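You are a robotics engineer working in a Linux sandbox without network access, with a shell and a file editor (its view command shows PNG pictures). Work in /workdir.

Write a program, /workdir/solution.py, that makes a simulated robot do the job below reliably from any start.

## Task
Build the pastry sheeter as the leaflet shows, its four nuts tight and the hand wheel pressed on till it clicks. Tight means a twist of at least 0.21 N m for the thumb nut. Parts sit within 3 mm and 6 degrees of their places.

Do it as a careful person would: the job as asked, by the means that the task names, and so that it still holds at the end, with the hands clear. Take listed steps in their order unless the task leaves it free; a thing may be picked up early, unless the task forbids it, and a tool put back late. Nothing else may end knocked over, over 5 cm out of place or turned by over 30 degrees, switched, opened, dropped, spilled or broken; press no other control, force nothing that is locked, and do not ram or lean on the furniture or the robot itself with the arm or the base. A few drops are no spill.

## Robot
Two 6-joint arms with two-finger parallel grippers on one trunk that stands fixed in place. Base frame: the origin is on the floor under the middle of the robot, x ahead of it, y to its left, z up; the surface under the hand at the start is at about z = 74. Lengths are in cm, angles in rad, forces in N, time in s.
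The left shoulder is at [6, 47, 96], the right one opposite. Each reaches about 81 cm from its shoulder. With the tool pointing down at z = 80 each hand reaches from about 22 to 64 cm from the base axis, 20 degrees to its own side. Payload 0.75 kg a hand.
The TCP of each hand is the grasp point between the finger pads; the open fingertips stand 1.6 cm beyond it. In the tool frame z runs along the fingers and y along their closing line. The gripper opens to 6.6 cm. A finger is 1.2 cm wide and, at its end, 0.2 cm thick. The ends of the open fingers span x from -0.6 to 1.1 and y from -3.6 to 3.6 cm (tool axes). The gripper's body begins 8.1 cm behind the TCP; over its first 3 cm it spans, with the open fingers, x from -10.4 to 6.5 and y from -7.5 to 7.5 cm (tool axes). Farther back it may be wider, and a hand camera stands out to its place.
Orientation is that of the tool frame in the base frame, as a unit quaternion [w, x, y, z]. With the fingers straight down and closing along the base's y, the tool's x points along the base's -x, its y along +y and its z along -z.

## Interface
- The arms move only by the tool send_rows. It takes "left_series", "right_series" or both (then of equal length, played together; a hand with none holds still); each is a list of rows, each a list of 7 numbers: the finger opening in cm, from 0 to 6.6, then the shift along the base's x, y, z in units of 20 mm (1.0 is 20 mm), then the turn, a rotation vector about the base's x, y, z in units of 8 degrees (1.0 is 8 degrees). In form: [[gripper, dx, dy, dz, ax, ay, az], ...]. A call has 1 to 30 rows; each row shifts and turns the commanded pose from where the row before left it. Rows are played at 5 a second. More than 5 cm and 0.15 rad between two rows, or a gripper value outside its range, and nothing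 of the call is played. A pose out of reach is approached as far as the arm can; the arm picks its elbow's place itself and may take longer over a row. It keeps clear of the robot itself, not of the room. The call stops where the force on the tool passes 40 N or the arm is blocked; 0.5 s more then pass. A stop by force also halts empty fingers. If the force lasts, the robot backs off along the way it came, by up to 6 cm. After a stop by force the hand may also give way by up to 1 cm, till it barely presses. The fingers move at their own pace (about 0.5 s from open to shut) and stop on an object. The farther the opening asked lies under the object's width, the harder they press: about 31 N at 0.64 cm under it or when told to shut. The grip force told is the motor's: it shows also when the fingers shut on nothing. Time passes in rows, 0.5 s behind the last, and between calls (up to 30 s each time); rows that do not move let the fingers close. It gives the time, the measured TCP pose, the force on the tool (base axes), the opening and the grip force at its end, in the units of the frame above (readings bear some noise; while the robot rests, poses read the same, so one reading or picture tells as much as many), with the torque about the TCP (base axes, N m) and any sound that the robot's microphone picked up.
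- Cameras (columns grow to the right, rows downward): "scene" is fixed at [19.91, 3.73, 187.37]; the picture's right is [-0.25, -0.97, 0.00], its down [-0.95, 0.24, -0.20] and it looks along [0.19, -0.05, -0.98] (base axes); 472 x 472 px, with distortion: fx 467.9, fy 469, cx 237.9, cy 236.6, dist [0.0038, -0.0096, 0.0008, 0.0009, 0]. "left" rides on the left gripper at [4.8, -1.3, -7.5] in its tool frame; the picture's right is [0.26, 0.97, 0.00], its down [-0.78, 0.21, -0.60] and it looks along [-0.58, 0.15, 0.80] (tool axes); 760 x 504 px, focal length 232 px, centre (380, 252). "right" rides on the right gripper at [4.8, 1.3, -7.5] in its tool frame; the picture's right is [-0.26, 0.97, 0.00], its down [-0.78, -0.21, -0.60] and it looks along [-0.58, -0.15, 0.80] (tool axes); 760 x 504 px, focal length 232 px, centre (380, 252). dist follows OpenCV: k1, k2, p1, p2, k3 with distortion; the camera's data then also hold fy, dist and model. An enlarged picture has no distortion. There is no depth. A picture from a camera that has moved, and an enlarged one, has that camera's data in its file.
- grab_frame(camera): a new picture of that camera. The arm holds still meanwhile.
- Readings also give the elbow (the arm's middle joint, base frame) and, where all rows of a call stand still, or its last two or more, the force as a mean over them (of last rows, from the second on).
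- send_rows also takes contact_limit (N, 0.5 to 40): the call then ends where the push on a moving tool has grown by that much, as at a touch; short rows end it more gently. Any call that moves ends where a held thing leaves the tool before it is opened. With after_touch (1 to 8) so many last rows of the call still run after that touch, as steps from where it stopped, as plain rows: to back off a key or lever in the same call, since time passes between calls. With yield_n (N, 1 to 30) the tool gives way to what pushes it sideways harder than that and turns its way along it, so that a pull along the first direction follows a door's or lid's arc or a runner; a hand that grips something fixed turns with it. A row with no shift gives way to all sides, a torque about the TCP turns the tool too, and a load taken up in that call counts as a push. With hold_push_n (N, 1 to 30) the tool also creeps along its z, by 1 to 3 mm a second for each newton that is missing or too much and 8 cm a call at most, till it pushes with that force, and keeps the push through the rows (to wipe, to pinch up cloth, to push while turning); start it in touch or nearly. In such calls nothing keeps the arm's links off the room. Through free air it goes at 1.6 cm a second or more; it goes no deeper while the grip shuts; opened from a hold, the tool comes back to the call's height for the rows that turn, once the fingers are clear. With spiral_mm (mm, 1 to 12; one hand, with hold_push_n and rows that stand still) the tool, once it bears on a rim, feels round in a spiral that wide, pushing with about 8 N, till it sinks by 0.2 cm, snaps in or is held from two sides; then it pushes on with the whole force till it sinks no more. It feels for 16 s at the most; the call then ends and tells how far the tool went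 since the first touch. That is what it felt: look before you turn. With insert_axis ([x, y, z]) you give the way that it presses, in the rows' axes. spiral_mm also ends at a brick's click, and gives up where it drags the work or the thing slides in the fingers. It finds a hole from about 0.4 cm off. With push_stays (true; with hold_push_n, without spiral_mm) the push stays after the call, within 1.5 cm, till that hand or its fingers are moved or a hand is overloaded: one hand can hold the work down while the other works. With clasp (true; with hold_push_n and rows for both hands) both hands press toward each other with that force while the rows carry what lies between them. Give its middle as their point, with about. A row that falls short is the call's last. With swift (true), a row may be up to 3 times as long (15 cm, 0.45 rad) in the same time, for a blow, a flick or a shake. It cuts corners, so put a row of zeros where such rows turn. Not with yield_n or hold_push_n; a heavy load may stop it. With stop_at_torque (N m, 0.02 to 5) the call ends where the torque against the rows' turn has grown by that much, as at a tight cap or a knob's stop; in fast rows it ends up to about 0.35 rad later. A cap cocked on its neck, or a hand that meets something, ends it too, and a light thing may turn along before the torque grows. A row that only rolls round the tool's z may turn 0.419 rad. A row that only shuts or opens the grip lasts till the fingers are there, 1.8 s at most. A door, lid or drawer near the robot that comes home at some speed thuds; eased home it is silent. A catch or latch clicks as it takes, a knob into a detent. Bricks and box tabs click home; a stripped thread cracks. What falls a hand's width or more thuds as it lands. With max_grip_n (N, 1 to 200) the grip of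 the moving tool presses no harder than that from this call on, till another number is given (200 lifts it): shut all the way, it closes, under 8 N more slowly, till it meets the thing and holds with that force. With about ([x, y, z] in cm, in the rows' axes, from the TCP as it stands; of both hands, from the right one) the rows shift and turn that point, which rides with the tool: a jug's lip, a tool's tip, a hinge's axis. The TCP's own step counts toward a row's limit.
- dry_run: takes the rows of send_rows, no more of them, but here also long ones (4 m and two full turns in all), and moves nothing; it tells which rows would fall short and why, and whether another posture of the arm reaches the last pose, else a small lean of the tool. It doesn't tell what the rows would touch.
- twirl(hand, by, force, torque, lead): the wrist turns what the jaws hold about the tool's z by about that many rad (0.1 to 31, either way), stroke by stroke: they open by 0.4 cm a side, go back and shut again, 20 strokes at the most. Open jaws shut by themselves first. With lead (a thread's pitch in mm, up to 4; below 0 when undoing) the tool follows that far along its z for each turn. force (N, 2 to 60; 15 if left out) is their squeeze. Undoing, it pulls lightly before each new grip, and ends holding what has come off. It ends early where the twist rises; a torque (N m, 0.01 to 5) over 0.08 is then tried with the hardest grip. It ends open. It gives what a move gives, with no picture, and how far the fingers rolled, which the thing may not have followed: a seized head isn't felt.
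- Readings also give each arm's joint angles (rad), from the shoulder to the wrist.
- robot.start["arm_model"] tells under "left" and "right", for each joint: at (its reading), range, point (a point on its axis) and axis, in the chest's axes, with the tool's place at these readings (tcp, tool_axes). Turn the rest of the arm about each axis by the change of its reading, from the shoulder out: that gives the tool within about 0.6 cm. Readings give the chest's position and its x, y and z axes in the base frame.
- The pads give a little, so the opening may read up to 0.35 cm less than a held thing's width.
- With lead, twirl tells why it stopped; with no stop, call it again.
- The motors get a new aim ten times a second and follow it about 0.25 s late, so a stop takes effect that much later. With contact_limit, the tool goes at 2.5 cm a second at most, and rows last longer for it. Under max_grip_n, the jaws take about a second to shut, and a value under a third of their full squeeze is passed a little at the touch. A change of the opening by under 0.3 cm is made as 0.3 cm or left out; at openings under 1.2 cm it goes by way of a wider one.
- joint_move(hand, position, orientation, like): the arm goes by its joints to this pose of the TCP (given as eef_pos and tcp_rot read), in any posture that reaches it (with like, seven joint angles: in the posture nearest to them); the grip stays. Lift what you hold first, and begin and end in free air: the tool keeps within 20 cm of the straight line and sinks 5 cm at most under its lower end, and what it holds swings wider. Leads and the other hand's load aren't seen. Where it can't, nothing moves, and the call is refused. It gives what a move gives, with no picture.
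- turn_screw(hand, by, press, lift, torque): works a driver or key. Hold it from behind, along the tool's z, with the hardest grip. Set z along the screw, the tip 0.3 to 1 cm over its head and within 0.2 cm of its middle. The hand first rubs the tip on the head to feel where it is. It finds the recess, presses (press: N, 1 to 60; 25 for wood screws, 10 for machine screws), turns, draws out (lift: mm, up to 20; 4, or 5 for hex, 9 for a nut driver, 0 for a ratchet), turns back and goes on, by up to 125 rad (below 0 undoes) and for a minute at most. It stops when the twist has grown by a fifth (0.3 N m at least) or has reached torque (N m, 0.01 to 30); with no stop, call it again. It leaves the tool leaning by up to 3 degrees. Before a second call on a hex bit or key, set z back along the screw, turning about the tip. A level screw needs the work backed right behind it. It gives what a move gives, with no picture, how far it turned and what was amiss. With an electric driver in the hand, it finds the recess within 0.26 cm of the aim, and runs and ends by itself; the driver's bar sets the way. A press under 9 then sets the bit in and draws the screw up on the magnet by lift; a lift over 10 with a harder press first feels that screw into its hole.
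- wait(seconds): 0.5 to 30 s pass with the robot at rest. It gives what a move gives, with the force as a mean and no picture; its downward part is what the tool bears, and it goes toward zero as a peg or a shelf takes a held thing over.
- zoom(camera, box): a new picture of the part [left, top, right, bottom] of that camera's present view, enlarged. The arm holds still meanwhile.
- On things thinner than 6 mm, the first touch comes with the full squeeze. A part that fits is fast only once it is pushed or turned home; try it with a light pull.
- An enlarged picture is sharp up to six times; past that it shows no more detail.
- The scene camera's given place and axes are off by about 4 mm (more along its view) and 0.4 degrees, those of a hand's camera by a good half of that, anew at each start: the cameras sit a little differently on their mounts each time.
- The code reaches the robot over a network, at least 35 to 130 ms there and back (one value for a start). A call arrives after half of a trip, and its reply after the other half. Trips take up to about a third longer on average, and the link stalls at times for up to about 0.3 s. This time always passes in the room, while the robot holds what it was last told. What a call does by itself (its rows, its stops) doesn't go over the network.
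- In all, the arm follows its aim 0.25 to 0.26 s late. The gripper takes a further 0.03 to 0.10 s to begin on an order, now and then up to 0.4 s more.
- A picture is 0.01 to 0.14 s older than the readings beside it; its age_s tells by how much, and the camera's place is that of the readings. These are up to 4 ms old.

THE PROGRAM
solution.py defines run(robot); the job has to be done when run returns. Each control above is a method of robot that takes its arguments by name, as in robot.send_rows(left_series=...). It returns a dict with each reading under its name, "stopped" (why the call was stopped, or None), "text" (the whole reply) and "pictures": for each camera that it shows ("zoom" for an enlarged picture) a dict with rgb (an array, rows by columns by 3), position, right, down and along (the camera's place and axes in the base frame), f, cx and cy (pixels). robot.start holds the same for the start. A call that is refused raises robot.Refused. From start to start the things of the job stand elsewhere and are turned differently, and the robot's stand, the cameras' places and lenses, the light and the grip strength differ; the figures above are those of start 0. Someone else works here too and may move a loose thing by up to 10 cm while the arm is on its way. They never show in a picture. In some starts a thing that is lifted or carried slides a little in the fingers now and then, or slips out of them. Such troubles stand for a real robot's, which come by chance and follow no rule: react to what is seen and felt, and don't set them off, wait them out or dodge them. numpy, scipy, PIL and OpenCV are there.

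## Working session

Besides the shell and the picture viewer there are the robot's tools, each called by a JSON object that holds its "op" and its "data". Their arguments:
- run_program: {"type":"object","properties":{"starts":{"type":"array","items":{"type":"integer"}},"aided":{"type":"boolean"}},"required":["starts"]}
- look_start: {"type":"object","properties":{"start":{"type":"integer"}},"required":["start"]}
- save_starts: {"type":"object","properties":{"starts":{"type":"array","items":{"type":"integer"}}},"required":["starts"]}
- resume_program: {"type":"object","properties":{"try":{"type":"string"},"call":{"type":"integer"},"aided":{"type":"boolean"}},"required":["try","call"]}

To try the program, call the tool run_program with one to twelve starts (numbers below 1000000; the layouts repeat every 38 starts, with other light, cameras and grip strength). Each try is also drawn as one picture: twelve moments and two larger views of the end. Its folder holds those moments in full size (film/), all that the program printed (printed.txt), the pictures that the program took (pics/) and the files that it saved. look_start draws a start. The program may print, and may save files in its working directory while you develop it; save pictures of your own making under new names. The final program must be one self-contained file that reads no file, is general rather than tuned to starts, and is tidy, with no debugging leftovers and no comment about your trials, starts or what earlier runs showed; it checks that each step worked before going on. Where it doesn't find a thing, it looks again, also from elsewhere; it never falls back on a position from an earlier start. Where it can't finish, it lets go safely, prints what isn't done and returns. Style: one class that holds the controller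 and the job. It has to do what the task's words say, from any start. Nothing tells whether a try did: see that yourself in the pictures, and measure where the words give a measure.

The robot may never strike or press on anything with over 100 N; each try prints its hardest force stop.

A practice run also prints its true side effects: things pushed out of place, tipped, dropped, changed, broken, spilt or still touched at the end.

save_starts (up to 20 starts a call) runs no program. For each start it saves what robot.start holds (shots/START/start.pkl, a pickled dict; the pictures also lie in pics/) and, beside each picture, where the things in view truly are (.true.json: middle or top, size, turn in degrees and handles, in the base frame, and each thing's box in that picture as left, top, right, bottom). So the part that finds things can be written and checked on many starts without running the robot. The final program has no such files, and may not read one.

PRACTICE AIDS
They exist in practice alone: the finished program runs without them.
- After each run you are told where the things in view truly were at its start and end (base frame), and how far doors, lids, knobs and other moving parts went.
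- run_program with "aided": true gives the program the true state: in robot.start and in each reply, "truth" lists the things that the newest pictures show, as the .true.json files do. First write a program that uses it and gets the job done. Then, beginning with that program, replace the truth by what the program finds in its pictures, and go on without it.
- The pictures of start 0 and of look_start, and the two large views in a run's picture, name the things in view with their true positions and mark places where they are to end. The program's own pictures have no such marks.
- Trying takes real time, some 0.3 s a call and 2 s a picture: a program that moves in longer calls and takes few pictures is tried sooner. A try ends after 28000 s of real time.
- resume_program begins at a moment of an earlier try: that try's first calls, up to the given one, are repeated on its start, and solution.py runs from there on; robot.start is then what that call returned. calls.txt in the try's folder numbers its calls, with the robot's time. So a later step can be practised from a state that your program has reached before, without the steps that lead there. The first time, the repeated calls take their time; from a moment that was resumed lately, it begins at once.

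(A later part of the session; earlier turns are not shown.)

```bash
cd /workdir; wc -l src/*; cat src/h_job.py
```

```text
   308 src/a_geometry.py
   187 src/b_sheeter.py
   401 src/c_vision.py
   253 src/d_planning.py
   225 src/e_motion.py
   332 src/f_looking.py
   102 src/g_choosing.py
   538 src/h_job.py
  2346 total

    # ------------------------------------------------------------ handling a part

    def make_room(self, hand):
        """Park the other hand, and this one too if its commanded pose is no longer known."""
        for other in self.hands:
            if (other is not hand or hand.adrift) and not other.part:
                self.park(other)

    def lose(self, part, why):
        """Forget a part that is not where it should be."""
        self.misses.append((part.kind.name, part.pose[:2, 3]))
        if part.relays or not part.unsure:
            self.lost[part.kind.name] = part.pose[:2, 3]
        self.forget(part)
        raise RuntimeError(f"the {part.kind.name} {why}")

    def sight(self, hand, part, span):
        """Measure a part that rests, or that the other hand holds, from close by."""
        view, shape = self.close_view(hand, part, span + 0.7), part.kind.shape
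        if self.holder(part):
            found = locate(view, shape, part.pose[None], span, doubt(2, 0.4))
            if found.score < part.kind.sure - 0.08:
                raise RuntimeError(f"the {part.kind.name} is not to be seen in the other hand")
        else:
            headings = (0,) if span < 2 or part.kind is NUT and abs(part.pose[2, 2]) > 0.9 else part.kind.headings
            found = locate(view, shape, poses_round(part.pose, headings), span, ANYHOW if part.stray else LEVEL)
            if span > 2 and (part.unsure or part.stray and found.score < part.kind.sure + 0.05):
                middle, found.score = carry(part.pose, shape.bounds[:1, :3])[0], found.score + 0.04
                other = self.make_out(view, part.kind, middle, 3.0, [part], [found] * part.unsure)
                if other.score > max(found.score, part.kind.sure + 0.05):
                    found, part.stray = other, True
            if found.score < part.kind.sure - (0 if span > 2 else 0.06):
                self.lose(part, "is not where it was")
        if span >= 1 and part.stray:
            found.pose = tell_apart(view, part.kind, found)
        part.pose = min(found.pose @ part.kind.alike, key=lambda pose: apart(pose, part.pose)[1])
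        part.unsure, part.doubt = False, 0.0

    def grips(self, hand, grasp):
        return max(grasp.width - 0.6 if grasp.square is None else 0, 0.5) < self.width(hand) < grasp.width + 0.6

    def feel(self, hand):
        """Measure how the part lies in the fingers, unless they hide it."""
        part, grasp = hand.part, hand.grasp
        if not self.grips(hand, grasp):
            raise RuntimeError(f"the {part.kind.name} is not in the fingers")
        part.pose = self.held_pose(hand)
        holds = inverse(np.array([grasp.pose] + [grasp.square] * (grasp.square is not None)))
        for span, tilt, margin in ((0.9, 7, 0.04), (2.5, 35, 0), (2.5, 98, -0.06)):
            tilts = turn(1, sorted(range(-tilt, tilt + 1, 7), key=abs))
            poses = self.tool(hand) @ shift(*PAD) @ tilts[:, None] @ shift(*-PAD) @ holds
            corners = carry(poses, part.kind.shape.corners).reshape(-1, 3)
            view = self.aimed_at(self.hand_view(hand, corners, span + 0.3), part)
            prior = doubt((0.8, 6, 0.8), (0.6, 0.1, 0.6), view.tool) if grasp.square is None else doubt(10, 0.6)
            found = locate(view, part.kind.shape, poses.reshape(-1, 4, 4), span, prior, view.tool[:3, ::2].T)
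            if span < 1 and len(visible_edges(view, part.kind.shape, part.pose).points) < 30:
                return
            if found.score > part.kind.sure + margin and found.seen > 25:
                hand.grasp = changed(grasp, pose=inverse(found.pose) @ view.tool, cost=0.0)
                part.pose = found.pose
                return
        raise RuntimeError(f"the {part.kind.name} lies oddly in the fingers")

    def grasp_cost(self, hand, part, grasp):
        return approach(hand, grasp, site(part.kind, surfaced(part)[None], self.world(), TAKING)).cost

    def pick(self, hand, part, pose, grasp):
        """Take a part from where it rests, or from the other hand; pose is the one that the grasp refers to.

        If the part lies otherwise than was thought, it is left for a new choice of grasp.
        """
        part.pose, giver = pose, self.holder(part)
        way = -(pose @ grasp.pose)[:3, 2] if giver else UP
        self.make_room(hand)
        self.set_jaws(hand, spread_for(grasp, 1.2))
        self.travel(hand, lifted(pose @ grasp.pose, 5.0, way))
        hand.way_out, cost = way, self.grasp_cost(hand, part, grasp)
        self.sight(hand, part, 1.0 if giver else 3.0)
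        changes = np.r_[apart(pose, part.pose), self.grasp_cost(hand, part, grasp) - cost]
        if not giver and (self.claim_seat(part) or (changes > (1.5, 8, 20)).any()):
            return
        if apart(pose, part.pose)[1] > 90:
            giver.grasp.pose, giver.grasp.final = inverse(part.pose) @ self.tool(giver), False
            raise RuntimeError(f"the {part.kind.name} is the other way round")
        self.slide(hand, lifted(part.pose @ grasp.pose, 2.6, way), learn=True)
        self.sight(hand, part, 0.6)
        tool = part.pose @ grasp.pose
        self.settle(hand, lifted(tool, 2.0, way), 0.12, way)
        self.slide(hand, lifted(tool, 0.5, way))
        if apart(self.tool(hand), tool)[0] > 1.1:
            raise RuntimeError(f"the fingers do not get round the {part.kind.name}")
        self.settle(hand, tool, 0.1, way)
        if grasp.sink:
            self.slide(hand, lifted(tool, -grasp.sink))
        self.set_jaws(hand, 0.0)
        if not self.grips(hand, grasp):
            self.set_jaws(hand, spread_for(grasp, 1.2))
            if not giver:
                self.lose(part, "was not between the fingers")
            raise RuntimeError(f"the fingers missed the {part.kind.name}")
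        hand.part, hand.grasp = part, changed(grasp, pose=inverse(part.pose) @ self.tool(hand))
        hand.way_out = UP
        if giver:
            self.let_go(giver, -self.tool(giver)[:3, 2], 5.0, 1.2)
        else:
            self.lift(hand)
        self.feel(hand)

    def lift(self, hand):
        """Raise the part that has just been gripped.  What the arm cannot raise from there is left lying."""
        start, moment = self.tool(hand), moments(self.joints(hand), hand.part.kind.mass)[0]
        self.slide(hand, lifted(start, 3.0), 1.5)
        if self.height_over(hand, start) < 1.0 and moment > SAFE_MOMENT - 1:
            hand.strength = moment - 1
            self.slide(hand, start)
            self.let_go(hand, UP, 4.0, 1.2)
            raise RuntimeError(f"the {hand.side} arm is too weak at this reach")

    def let_go(self, hand, way, rise, slack):
        tool, grasp = self.tool(hand), hand.grasp
        hand.part = hand.grasp = None
        self.set_jaws(hand, spread_for(grasp, slack))
        self.slide(hand, lifted(tool, rise, way), 1.5)

    def set_down(self, hand, spot, measure=True):
        """Put the held part on the table."""
        self.make_room(hand)
        part, pose = hand.part, spot.pose
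        self.travel(hand, lifted(pose @ hand.grasp.pose, 3.0))
        if measure:
            self.feel(hand)
        tool = lifted(pose @ hand.grasp.pose, max(spot.fall - 0.3, 0))
        self.slide(hand, lifted(tool, 0.6), learn=measure)
        self.slide(hand, lifted(tool, 0.05))
        part.pose, part.unsure = pose, not (measure and hand.grasp.final)
        part.stray = part.unsure or pose[2, 2] < 0.9
        part.relays += 1
        self.let_go(hand, UP, max(4.0, carry(pose, part.kind.shape.corners)[:, 2].max() + 3 - tool[2, 3]), 0.6)

    def put_away(self, hand, measure=True):
        """Put the held part on the table, as upright as its grasp allows, or else just as it hangs."""
        way = approach(hand, hand.grasp, self.resting_site(hand.part))
        if way.pose is None:
            tool = lifted(FINGERS_DOWN, self.hand_shape(hand).corners[:, 2].max() + 0.2)
            way = approach(hand, hand.grasp, self.resting_site(hand.part, [tool @ inverse(hand.grasp.pose)]))
            measure = False
        if way.pose is None:
            raise RuntimeError(f"the {hand.part.kind.name} cannot be put down")
        self.set_down(hand, way, measure)

    def nudge(self, part):
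        """Push a part that cannot be gripped where it lies with the fingertips."""
        push = self.plan_nudge(part)
        if push is None:
            self.lose(part, "is out of reach")
        hand = push.hand
        self.make_room(hand)
        self.set_jaws(hand, 0.0)
        self.travel(hand, lifted(push.tool, 3.0))
        self.settle(hand, lifted(push.tool, 2.0), 0.2)
        self.slide(hand, lifted(push.tool, 0.5))
        self.settle(hand, push.tool, 0.1)
        self.slide(hand, lifted(push.tool, push.touch + push.distance, push.way), 0.5)
        part.pose, part.relays = lifted(part.pose, push.distance, push.way), part.relays + 1
        part.stray, part.unsure, part.doubt = True, True, 3.0
        self.slide(hand, lifted(self.tool(hand), 4.0, UP - 0.15 * push.way))

    def hand_over(self, hand, meeting):
        self.make_room(hand)
        self.travel(hand, meeting.pose @ hand.grasp.pose)
        self.feel(hand)
        hand.part.relays += 1
        self.pick(meeting.taker, hand.part, hand.part.pose @ meeting.turn, meeting.take)

    # ------------------------------------------------------------ mounting a part

    def line_up(self, hand, seat, base_hidden=False):
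        """Bring the held part to just before its seat; returns the tool's pose for the part seated, and the fall."""
        self.make_room(hand)
        place = seat_site(seat, self.base, self.world())
        way = approach(hand, hand.grasp, place)
        if way.pose is None:
            raise RuntimeError(f"the {seat.kind.name} cannot be brought to its seat")
        local = inverse(self.base) @ way.pose
        self.travel(hand, lifted(way.pose @ hand.grasp.pose @ shift(0, way.aside, 0), seat.entry + 1.5, place.way))
        hand.way_out = place.way
        for _ in range(3):
            base = self.sight_base(hand, 0.3, doubt((0.05, 0.05, 0.06), 0.25 if base_hidden else 0.025), base_hidden)
            if base.score < 0.2 and base.seen > 100:
                self.knocked = True
                raise RuntimeError("the base is not where it was")
            self.feel(hand)
            tool = (base.pose if base.seen > 50 else self.base) @ local @ hand.grasp.pose
            error = step_between(self.tool(hand), tool)
            self.slide(hand, lifted(tool, seat.entry + 0.8, place.way), learn=True)
            if length(np.cross(error[3:], place.way)) < 0.4 and length(error[:3]) < 0.04:
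                break
        self.settle(hand, lifted(tool, seat.entry + 0.25, place.way), way=place.way)
        return tool, way.fall

    def height_over(self, hand, tool):
        return (self.tool(hand) - tool)[:3, 3] @ hand.way_out

    def lower(self, hand, tool, seat, end):
        """Move the held part along its pins to a height over its seat, feeling for the holes where it bears.

        A part that had to be felt in, or that is small enough to give way in the fingers, is then looked at.
        """
        part, seated, searches = hand.part, tool @ inverse(hand.grasp.pose), 0
        while self.height_over(hand, tool) > end + 0.2:
            height = self.height_over(hand, tool)
            goal = max(height - (0.9 if height > seat.entry - 2 else 2.5), end - 0.1)
            self.slide(hand, lifted(tool, goal), 0.6)
            if self.height_over(hand, tool) > goal + 0.3:
                if self.height_over(hand, tool) < min(end + 0.8, seat.fall + 0.3):
                    break
                if searches == 3:
                    raise RuntimeError(f"the {part.kind.name} does not go on")
                self.seek(hand, UP)
                searches += 1
        if searches or part.kind is NUT:
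            self.feel(hand)
            miss = step_between(seated, part.pose)
            if length(miss[3:5]) > (0.25 if part.kind is NUT else 0.45) or miss[5] > max(seat.entry - 0.25, 0.35):
                raise RuntimeError(f"the {part.kind.name} has missed its pins")

    def insert(self, hand, seat):
        """Lower the held part over its pins, and let go.  If it slips out just there, it may still be seated."""
        part, pose = hand.part, self.base @ seat.pose
        try:
            tool, fall = self.line_up(hand, seat)
            self.lower(hand, tool, seat, fall)
            if seat.kind is LONG_ROLLER:
                self.settle(hand, lifted(tool, fall))
        except RuntimeError:
            if self.width(hand) > 0.5 or length((self.held_pose(hand) - pose)[:2, 3]) > 0.7:
                raise
        rise = max(4.0, seat.entry + 1 + (pose - self.held_pose(hand))[2, 3])
        part.pose, part.seat = pose, seat
        self.let_go(hand, UP, rise, 0.6)
        self.check_seated(hand, part)

    def clicked(self):
        return re.search(r"heard:.*(snap|click)", self.reading["text"])

    def ease_on(self, hand, seated, seat):
        """Slide the wheel onto the axle without force, circling where it bears; returns the tool's pose when on."""
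        way, spokes = hand.way_out, (seated @ turn(2, np.arange(-180, 180, 30)))[:, :3, 0]

        def height():
            return (self.held_pose(hand) - seated)[:3, 3] @ way

        for aside in (np.zeros(3), *0.22 * spokes[[0, 2, -2, 4, -4, 6]], *0.38 * spokes[1::2]):
            tool, before = shift(*aside) @ seated @ hand.grasp.pose, np.inf
            self.settle(hand, lifted(tool, seat.entry, way), 0.06, way)
            while 0.1 < height() < before - 0.12:
                before, goal = height(), lifted(tool, self.height_over(hand, tool) - 0.3, way)
                self.slide(hand, goal, 0.6)
                if height() > before - 0.12:
                    circle = np.array([lifted(goal, 0.13, spoke) for spoke in spokes] + [goal])
                    self.follow(hand, self.posture(hand, circle))
                    self.feel(hand)
            if height() < seat.entry / 2:
                return tool
        raise RuntimeError("the hand wheel has missed the axle")

    def press_on(self, hand, seat):
        """Push the held wheel onto the axle until it clicks, and try it with a light pull.

        A wheel that is held by its crank would tip in the fingers if it were pressed on the axle's end.
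        """
        by_crank = hand.grasp.width < 2
        tool, _ = self.line_up(hand, seat, by_crank)
        wheel, way = hand.part, hand.way_out
        if by_crank:
            tool = self.ease_on(hand, tool @ inverse(hand.grasp.pose), seat)
        else:
            self.slide(hand, lifted(tool, seat.entry - 0.3, way), 0.6)
        for force in (10, 20, 26, 30, 30):
            if by_crank:
                self.slide(hand, lifted(tool, min(self.height_over(hand, tool), -0.3), way), 0.6)
            else:
                self.seek(hand, way, force if self.height_over(hand, tool) < seat.entry - 0.6 else 10)
            if not self.clicked() and self.height_over(hand, tool) < 0.7:
                self.thrust(hand, -min(force + 10, 35) * way)
            if self.clicked():
                break
            if length(np.cross(step_between(tool, self.tool(hand))[3:], way)) > 0.8:
                raise RuntimeError("the hand wheel has missed the axle")
        else:
            raise RuntimeError("the hand wheel does not click")
        self.slide(hand, lifted(self.tool(hand), np.clip(-self.height_over(hand, tool), 0.1, 0.3), way))
        self.feel(hand)
        wheel.seat, wheel.fast = seat, True
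        back = -self.tool(hand)[:3, 2]
        self.let_go(hand, back + max(0.3 - back @ way, 0) * way, 4.0, 0.6)

    def claim_seat(self, part):
        """Count a loose part as mounted if it lies on a seat."""
        for seat in self.open_seats(part.kind):
            if self.is_on(seat, part.pose):
                part.pose, part.seat = self.base @ seat.pose, seat
        return part.seat

    def check_seated(self, hand, part):
        """A part that is not seen to lie on its seat counts as loose again.  Black shows but faintly on the base."""
        seat, shape = part.seat, part.kind.shape
        poses = lifted(part.pose, np.arange(0, seat.entry + 0.5, 0.5))
        found = Record(score=-1.0)
        for afar in (False, True):
            if afar:
                self.look_from_above(hand, part.pose[:3, 3], 3 * shape.bounds[0, 3] + 8)
            view = self.aimed_at(self.hand_view(hand, carry(poses[[0, -1]], shape.corners).reshape(-1, 3)), part)
            found = best_fit([found, self.fit_on(view, seat), locate(view, shape, poses, 0.3, doubt(3, 0.4))])
            if found.score >= part.kind.sure:
                break
        if found.score < part.kind.sure - 0.18 * (part.kind is BLACK and self.is_on(seat, found.pose)):
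            self.lose(part, "is not to be seen on its seat")
        if not self.is_on(seat, found.pose, 0.4):
            part.pose, part.seat, part.stray, part.doubt = found.pose, None, True, 3.0 * (found.score < 0.65)

    def coax(self, part, seat):
        """Set the fingertips on a part that has caught just over its seat, and draw it towards its lower end."""
        rest, top = self.base @ seat.pose, part.kind.shape.corners[:16, 2].max()
        spot = frame(rest[:3, :3], part.pose[:3, 3] + top * UP)
        place = site(NUT, spot[None], self.world(without=[part]), (0.0,))
        touches = grasps([(x, 0, 0.7) for x in (-1.6, 1.6)], 1.4, leans=range(-30, 31, 10))
        way = least(next(ways(hand, touches, [place]), None) for hand in self.hands)
        if way is None:
            self.lose(part, "is out of reach")
        hand, tool = way.hand, spot @ way.grasp.pose
        self.make_room(hand)
        self.set_jaws(hand, way.grasp.width)
        self.travel(hand, lifted(tool, 2.0))
        self.settle(hand, lifted(tool, 1.0), 0.15)
        self.slide(hand, lifted(tool, -0.7), 0.6)
        self.slide(hand, lifted(lifted(tool, -0.7), -1.8 * np.sign(part.pose[2, 0]), part.pose[:3, 0]), 0.4)
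        self.slide(hand, lifted(tool, seat.entry + 1), 1.5)
        part.pose, part.seat = rest, seat
        self.check_seated(hand, part)

    def mount(self, seat):
        """Bring a part to its seat, by way of another grasp if need be."""
        for _ in range(14):
            held = [hand.part for hand in self.hands if hand.part]
            if not (held or self.part_on(seat)):
                self.search(seat.kind)
            if self.part_on(seat):
                return
            parts = [part for part in self.loose() if part.kind is seat.kind]
            parts = held or [part for part in parts if part.stray] or parts
            plan = self.plan(parts, seat) if parts[0].kind is seat.kind else None
            if plan is None and not held and parts[0].relays < 5:
                plan = least(self.picks(parts[0], self.world(), 1, self.resting_site(parts[0])))
            if plan is None and held:
                self.put_away(self.holder(held[0]))
            elif plan is None and length((parts[0].pose - self.base @ seat.pose)[:2, 3]) < 1.5:
                self.coax(parts[0], seat)
            elif plan is None:
                self.nudge(parts[0])
            elif not held:
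                self.pick(plan.hand, plan.part, plan.pose, plan.grasp)
            elif plan.meeting and plan.meeting.taker:
                self.hand_over(plan.hand, plan.meeting)
            elif plan.meeting:
                self.set_down(plan.hand, plan.meeting)
            elif seat.kind is WHEEL:
                self.press_on(plan.hand, seat)
            else:
                self.insert(plan.hand, seat)
        raise RuntimeError(f"the {seat.kind.name} does not get to its place")

    def fetch_ahead(self):
        """Bring nearer the parts that the growing machine would put out of reach."""
        for part in self.loose():
            seat = [seat for seat in SEATS if seat.kind is part.kind][-1]
            now, later = (self.pick_cost(part, world) for world in (self.world(), machine_before(seat, self.base)))
            if part.kind.stand or part.doubt > 2 or later <= min(now + 4, 10):
                continue
            for _ in range(4):
                plan = self.plan([part], seat, ahead=True)
                if plan and self.holder(part):
                    self.set_down(plan.hand, plan.meeting)
                    break
                if plan:
                    self.pick(plan.hand, part, plan.pose, plan.grasp)
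                elif self.pick_cost(part, self.world()) >= HOPELESS and self.plan_nudge(part):
                    self.nudge(part)
            if self.holder(part):
                self.put_away(self.holder(part))

    # ------------------------------------------------------------ tightening a nut

    def thread_left(self, hand, nut):
        """Measure a nut on its post; returns how far it has still to go."""
        foot = self.base @ lifted(nut.seat.pose, -THREAD_LENGTH)
        found = locate(self.close_view(hand, nut), NUT.shape, lifted(foot, np.arange(0, 1.5, 0.3)), 0.3,
                       doubt((3, 3, 20), (0.1, 0.1, 1)))
        if found.score < 0.3:
            self.lose(nut, "is not on its post")
        nut.pose = shift(*found.pose[:2, 3], max(found.pose[2, 3], foot[2, 3]))
        return nut.pose[2, 3] - foot[2, 3]

    def swing(self, stroke, nut, start, end):
        """Move the hand about the nut's axis between two angles of a stroke, following the thread."""
        angles = np.linspace(start, end, int(abs(end - start) / 0.28) + 2)[1:]
        tools = nut.pose @ spin(2, -angles) @ stroke.grasp
        tools[:, 2, 3] -= PITCH * angles / (2 * np.pi)
        self.follow(stroke.hand, self.posture(stroke.hand, tools))

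    def screw(self, stroke, nut, twists, step):
        """Turn the gripped nut through a stroke, noting the twists, until it is tight or the fingers slip on it.

        Returns the angle and the highest twist that was reached, over the wrist's own friction.
        """
        hand, angle, peak = stroke.hand, 0.0, 0.0
        while angle < stroke.arc and peak < TIGHT:
            idle = np.clip(np.median(twists[:20]), 0.02, 0.12)
            goal = min(angle + (0.1 if max(twists[-3:]) > idle + 0.12 else step), stroke.arc)
            self.swing(stroke, nut, angle, goal)
            angle, tool = goal, self.tool(hand)
            twists.append(tool[:3, 2] @ self.reading[hand.side + "_wrist_torque"] / tool[2, 2])
            peak = max(peak, np.mean(twists[-stroke.samples:]) - idle)
            if length((tool @ inverse(stroke.grasp) - nut.pose)[:2, 3]) > 0.4:
                break
        return angle, peak

    def tighten(self, nut):
        """Run a nut down its thread, stroke by stroke, until it is tight."""
        foot = shift(*nut.pose[:2, 3], TABLE + THREAD_FOOT)
        nut.pose, twists = lifted(foot, THREAD_LENGTH), [0.08]
        world = self.world(without=[nut])
        stroke = max((best_stroke(hand, foot, world) for hand in self.hands), key=lambda stroke: stroke.worth)
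        if not stroke.worth:
            raise RuntimeError("no hand can turn the nut")
        hand, near_misses = stroke.hand, 0
        self.make_room(hand)
        self.set_jaws(hand, NUT_OPENING)
        self.travel(hand, lifted(nut.pose @ stroke.grasp, 3.0))
        left = self.thread_left(hand, nut)
        self.settle(hand, lifted(nut.pose @ stroke.grasp, 1.8), 0.15)
        for _ in range(int(70 / stroke.arc)):
            self.settle(hand, nut.pose @ stroke.grasp, 0.12)
            self.set_jaws(hand, 0.0, 32)
            angle, peak = self.screw(stroke, nut, twists, 1.1 if left > 0.36 else 0.4)
            self.set_jaws(hand, NUT_OPENING)
            left = self.thread_left(hand, nut)
            near_misses += peak > LEAST_TIGHT and left < 0.28
            if left < 0.28 and (peak >= TIGHT or near_misses >= 3):
                nut.fast = True
                self.slide(hand, lifted(self.tool(hand), 4.0), 1.5)
                return
            self.swing(stroke, nut, angle, 0.0)
        raise RuntimeError("a thumb nut does not get tight")

    # ------------------------------------------------------------ the job

    def recover(self):
        """Let go of what is stuck, draw the hands back, take stock of what they hold, and look at everything again."""
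        for hand in self.hands:
            if hand.part and (self.width(hand) < 0.5 or hand.stops > 2):
                self.lost[hand.part.kind.name] = self.held_pose(hand)[:2, 3]
                self.forget(hand.part)
                hand.part = hand.grasp = None
            if not (hand.part or hand.opening):
                self.set_jaws(hand, self.width(hand) + 1.2)
        for hand in sorted(self.hands, key=lambda hand: bool(hand.part)):
            if self.tool(hand)[2, 3] < 98:
                self.slide(hand, lifted(self.tool(hand), 4.0, hand.way_out))
            hand.way_out = UP
        for hand in self.hands:
            try:
                if hand.part:
                    self.feel(hand)
            except RuntimeError:
                self.put_away(hand, measure=False)
        if self.parts and not any(self.overtaxed(hand) for hand in self.hands):
            self.survey()

    def persist(self, step, *arguments):
        """Do a step, and try again after each trouble."""
        for attempt in range(12):
            try:
                if attempt:
                    self.recover()
                return step(*arguments)
            except (RuntimeError, ValueError, IndexError, cv2.error, self.robot.Refused) as trouble:
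                reason = trouble
                print("Trouble:", reason)
        raise RuntimeError(reason)

    def part_on(self, seat):
        return next((part for part in self.parts if part.seat is seat), None)

    def done(self, seat):
        return self.part_on(seat) and (seat.kind is not NUT or self.part_on(seat).fast)

    def complete(self, seat):
        self.mount(seat)
        if not self.done(seat):
            self.tighten(self.part_on(seat))

    def get_ready(self):
        self.base, self.parts = None, []
        self.wake()
        self.find_base()
        self.calibrate()
        self.survey()
        self.map_scenery()

    def empty_hands(self):
        for hand in self.hands:
            if hand.part:
                self.put_away(hand, measure=False)

    def stand_back(self):
        self.empty_hands()
        for hand in self.hands:
            self.park(hand)

    def build(self):
        try:
            self.persist(self.get_ready)
            self.persist(self.fetch_ahead)
            for seat in SEATS:
                self.persist(self.complete, seat)
            print("The sheeter is built.")
        except (RuntimeError, LookupError) as trouble:
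            print(f"Giving up: {trouble}.  Not done:", ", ".join(s.kind.name for s in SEATS if not self.done(s)))
            with suppress(RuntimeError):
                self.recover()
        with suppress(RuntimeError):
            self.persist(self.stand_back)


def run(robot):
    Sheeter(robot).build()
```

```bash
cd /workdir; cat src/e_motion.py
```

```text
class Sheeter:
    """The controller of both arms and the job that they do."""

    def __init__(self, robot):
        self.robot, self.reading = robot, robot.start
        self.hands = [self.new_hand(side) for side in SHOULDER]
        self.base, self.parts, self.stands = None, [], []
        self.bare = self.scenery = np.zeros(GROUND.shape[:2], bool)
        self.scene_error, self.misses, self.lost, self.knocked = np.eye(4), [], {}, False
        self.lenses = {camera: Record(focal=picture["f"], centre=np.array([picture["cx"], picture["cy"]]),
                                      size=np.array(picture["rgb"].shape[1::-1]))
                       for camera, picture in robot.start["pictures"].items()}

    def new_hand(self, side):
        hand = Record(side=side, offsets=np.zeros(6), skew=np.eye(4), opening=WIDEST, far_edge=FAR_EDGE,
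                      floor=np.full(GROUND.shape[:2], TABLE), strength=FULL_MOMENT, way_out=UP, part=None, grasp=None,
                      sightings=[], stops=0, adrift=False)
        hand.aim = self.joints(hand)
        hand.mount = inverse(tool_at(side, hand.aim)) @ camera_pose(self.reading["pictures"][side])
        return hand

    # ------------------------------------------------------------ moving

    def joints(self, hand):
        """The joint angles, made finer by the other readings."""
        side, reading = hand.side, self.reading
        rough = np.delete(reading[side + "_joint angles"], 2) * JOINT_SIGNS[side]
        trials = rough + 1e-5 * np.eye(7, 6, -1)
        elbow, _, tool = arm_frames(side, trials)
        rotation = Rotation.from_quat(np.roll(reading[side + "_tcp_rot"], -1)).as_matrix()
        misfit = np.c_[(tool[:, :3, 3] - reading[side + "_eef_pos"]) / 0.012,
                       (elbow[:, :3, 3] - reading[side + "_elbow"]) / 0.015,
                       (tool[:, :3, :3] - rotation).reshape(7, 9) / 0.0012, (trials - rough) / 0.0008]
        return rough - np.linalg.lstsq((misfit[1:] - misfit[0]).T / 1e-5, misfit[0], rcond=None)[0]

    def tool(self, hand):
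        """Where the tool truly is."""
        return tool_at(hand.side, self.joints(hand) + hand.offsets)

    def posture(self, hand, tool, limit=FULL_STRETCH + 0.4):
        return joints_for(hand.side, tool, limit)[0] - hand.offsets

    def width(self, hand):
        return self.reading[hand.side + "_grip_width"]

    def send(self, hand, aims, **options):
        """Command the joint angles, one row each.  A stop raises RuntimeError."""
        for first in range(0, len(aims), 30):
            batch = np.array([hand.aim, *aims[first:first + 30]])
            tools = tool_at(hand.side, batch)
            steps = [step_between(a, b) for a, b in zip(tools, tools[1:])]
            rows = [np.r_[hand.opening, step[3:] / 2, np.degrees(step[:3]) / 8].tolist() for step in steps]
            self.reading = self.robot.send_rows(**{hand.side + "_series": rows}, **options)
            hand.aim = batch[-1]
            hand.stops = hand.stops + 1 if re.search("force|blocked", self.reading["stopped"] or "") else 0
            self.knocked |= hand.stops > 0
            short = re.search(r"short by ([\d.]+) cm and ([\d.]+) rad", self.reading["text"])
            if self.reading["stopped"] or short and float(short[1]) + 8 * float(short[2]) > 0.5:
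                hand.aim = self.joints(hand)
                for each in self.hands:
                    each.adrift = True
                raise RuntimeError(self.reading["stopped"] or f"the {hand.side} arm fell short")

    def seek(self, hand, way, force=6):
        """Press against the way out and feel round in a spiral until the held part sinks."""
        self.reading = self.robot.send_rows(**{hand.side + "_series": [[hand.opening, 0, 0, 0, 0, 0, 0]] * 2},
                                            hold_push_n=force, spiral_mm=4, insert_axis=(-way).tolist())
        hand.aim, hand.adrift = self.joints(hand), True

    def thrust(self, hand, force):
        """Press for a moment, each joint bearing just its share of the force so that none strains against another."""
        joints = self.joints(hand)
        tips = tool_at(hand.side, joints + 1e-5 * np.eye(7, 6, -1))[:, :3, 3]
        give = (tips[1:] - tips[0]) / 1e-3 @ force / STIFFNESS
        idle = joints + joint_play(joints, 0.0)[0]
        shares = np.interp(np.arange(13), (0, 5, 8, 12), (0, 1, 1, 0))
        with suppress(RuntimeError):
            self.send(hand, [*np.linspace(hand.aim, idle, 3)[1:], *(idle + np.outer(shares, give))])

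    def set_jaws(self, hand, opening, force=200):
        if opening != hand.opening:
            hand.opening = float(min(opening, WIDEST))
            self.send(hand, [hand.aim] * 2, max_grip_n=force)
            if 0 < opening < self.width(hand) - 0.6:
                self.set_jaws(hand, self.width(hand) + 1.2)
                raise RuntimeError(f"something is between the fingers of the {hand.side} hand")

    def follow(self, hand, postures, pace=4.0, learn=False):
        """Go through the postures at pace cm a row, leading each joint's command by its friction."""
        here, aims = self.joints(hand), [hand.aim]
        for goal in postures:
            sense = np.sign(goal - here) * (np.abs(goal - here) * JOINT_LEVERS > 0.025)
            here = np.where(sense, goal, here)
            middle, half = joint_play(here, hand.part.kind.mass if hand.part else 0.0)
            fine = np.linspace(aims[-1], here + middle + sense * half, 41)
            tools = tool_at(hand.side, fine)
            change = np.abs(fine[1] - fine[0])
            effort = np.maximum.reduce([
                length(np.diff(tools[:, :3, 3], axis=0), axis=1) / pace,
                length(np.diff(tools[:, :3, :3], axis=0), axis=(1, 2)) / np.sqrt(2) / min(0.14, pace / 8),
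                change[1:3].max() / np.interp(fine[1:, 2], (0.6, 1.0, 1.4), (0.02, 0.05, 0.15)),
                np.full(40, change.max() / 0.2 + 1e-9)])
            spent = np.r_[0, np.cumsum(effort)]
            shares = np.interp(np.linspace(0, spent[-1], int(spent[-1]) + 2)[1:], spent, np.linspace(0, 1, 41))
            aims += list(fine[0] + np.outer(shares, fine[-1] - fine[0]))
        self.send(hand, aims[1:] + [aims[-1]])
        if learn:
            hand.aim = hand.aim - 0.6 * np.clip(here - self.joints(hand), -0.5 / JOINT_LEVERS, 0.5 / JOINT_LEVERS)

    def overtaxed(self, hand):
        """Whether the shoulder may be too weak to raise the held part at this reach."""
        return bool(hand.part) and moments(self.joints(hand), hand.part.kind.mass)[0] > SAFE_MOMENT

    def eased(self, hand, goal):
        """A goal that is not meant to lift, sunk and tilted a little so that an overtaxed shoulder need not rise."""
        if not self.overtaxed(hand) or (goal - self.tool(hand))[2, 3] > 1.5:
            return goal
        axis = np.cross(UP, goal[:3, 3] - SHOULDER[hand.side])
        steps = np.linspace(0, np.r_[0.04 * axis / length(axis), -0.4 * UP], 30)
        goals = np.array([nudged(goal, step) for step in steps])
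        return goals[min(np.sum(self.posture(hand, goals)[:, 1] < self.joints(hand)[1]), len(goals) - 1)]

    def slide(self, hand, goal, pace=1.0, learn=False):
        """Move the tool in a straight line."""
        start = self.tool(hand)
        step = step_between(start, self.eased(hand, goal))
        count = int(max(length(step[3:]) / pace, length(step[:3]) / 0.1)) + 1
        tools = np.array([nudged(start, step * k / count) for k in range(1, count + 1)])
        self.follow(hand, self.posture(hand, tools), pace * 2.5, learn)

    def settle(self, hand, goal, tolerance=0.08, way=UP):
        """Slide to a pose in free air and correct until the readings agree, across the way above all."""
        for _ in range(5):
            error = step_between(self.tool(hand), self.eased(hand, goal))
            if max(length(np.cross(error[3:], way)), length(error[3:]) / 2.5, 8 * length(error[:3])) < tolerance:
                break
            self.slide(hand, goal, 0.8, learn=True)

    def standing(self, stands=True, without=()):
        """Shapes and poses of all that is known to stand on the table."""
        things = [(part.kind.shape, part.pose) for part in self.parts
                  if not self.holder(part) and all(part is not other for other in without)]
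        return things + self.stands * stands + ([] if self.base is None else [(BASE.shape, self.base)])

    def world(self, hand=None, without=()):
        """All that stands in the way; for a given hand, the other hand does too."""
        others = [(self.hand_shape(other), self.tool(other)) for other in self.hands if hand and other is not hand]
        return join(sketch(), *(moved(*thing) for thing in self.standing(without=without) + others))

    def holder(self, part):
        return next((hand for hand in self.hands if hand.part is part), None)

    def held_pose(self, hand):
        return self.tool(hand) @ inverse(hand.grasp.pose)

    def hand_shape(self, hand):
        shape = gripper(round(max(hand.opening, self.width(hand)), 1))
        return join(shape, moved(hand.part.kind.shape, inverse(hand.grasp.pose))) if hand.part else shape

    def travel(self, hand, goal, margin=2.0):
        """Go to a tool pose by the lowest way that keeps clear of everything: up, across, and down.

        A hand that is hemmed in first draws back, along its fingers or towards its shoulder.
        """
        start, shape, world = self.tool(hand), self.hand_shape(hand), self.world(hand)
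        ends = clearance(shape, np.array([start, goal]), world, margin)

        def gap(postures):
            tools = tool_at(hand.side, postures + hand.offsets)
            return min(clearance(shape, tools[k:k + 6], world, margin).min() for k in range(0, len(tools), 6))

        def climb(tool, level, back=np.zeros(3)):
            rise = max(level - tool[2, 3] - back[2], 0)
            tools = lifted(tool, np.linspace(0, 1, int(length(back) / 2.5) + 1), back)
            tools = np.r_[tools[:-1], lifted(tools[-1], np.linspace(0, rise, int(np.ceil(rise / 3)) + 1))]
            postures = self.posture(hand, tools, max(58.0, joints_for(hand.side, tool)[1]))
            return np.clip(np.unwrap(postures, axis=0), -3.0, 3.0)

        best, home = Record(spare=-np.inf), (SHOULDER[hand.side] - start[:3, 3]) * (0.15, 0.15, 0)
        for back, level in product((np.zeros(3), -7 * start[:3, 2], home), (0, 84, 88, 92, 96, 100, 105, 112)):
            up, down = climb(start, level, back), climb(goal, level)
            across = np.linspace(up[-1], down[-1], int((np.abs(up[-1] - down[-1]) * JOINT_LEVERS).sum() / 2.5) + 2)
            spare = min(gap(across) - 0.9 * margin, gap(up) - 0.7 * ends[0] + 0.3, gap(down) - 0.7 * ends[1] + 0.3)
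            if spare > best.spare + 0.05:
                best = Record(spare=spare, legs=(up[1:], across[-1:], down[-2::-1]))
            if spare >= 0 or level == 112 and best.spare > -0.4 * margin:
                break
        if best.spare < 0.2 - 0.9 * margin:
            raise RuntimeError(f"the {hand.side} arm has no clear way")
        for leg in best.legs:
            if len(leg):
                self.follow(hand, leg, 3.5 if hand.part else 4.5)

    def parking(self, hand, angle=80):
        inward = -np.sign(SHOULDER[hand.side][1])
        return shift(*SHOULDER[hand.side]) @ turn(2, angle * inward) @ shift(24, 0, 5) @ FINGERS_DOWN

    def park(self, hand):
        """Fold the arm over the robot's own platform, out of the way and out of the picture."""
        if apart(self.tool(hand), self.parking(hand))[0] > 6:
            self.travel(hand, self.parking(hand), 3.0)
            hand.adrift = True
        if hand.adrift:
            self.take_command(hand, TABLE)

    def take_command(self, hand, lowest):
        """Send a hand in free air to a pose near its own, so that its commanded pose is known."""
        tool = self.tool(hand)
        aim = self.posture(hand, lifted(tool, max(lowest - tool[2, 3], 0.5)), 57.0)
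        tool = tool_at(hand.side, aim)
        quaternion = np.roll(Rotation.from_matrix(tool[:3, :3]).as_quat(), 1)
        try:
            self.reading = self.robot.joint_move(hand=hand.side, position=tool[:3, 3].tolist(),
                                                 orientation=quaternion.tolist())
            hand.aim, hand.adrift = aim, False
        except self.robot.Refused:
            print(f"the {hand.side} arm stays where it is")

    def wake(self):
        for hand in self.hands:
            self.take_command(hand, 103.0)
        for hand in self.hands:
            self.park(hand)
```

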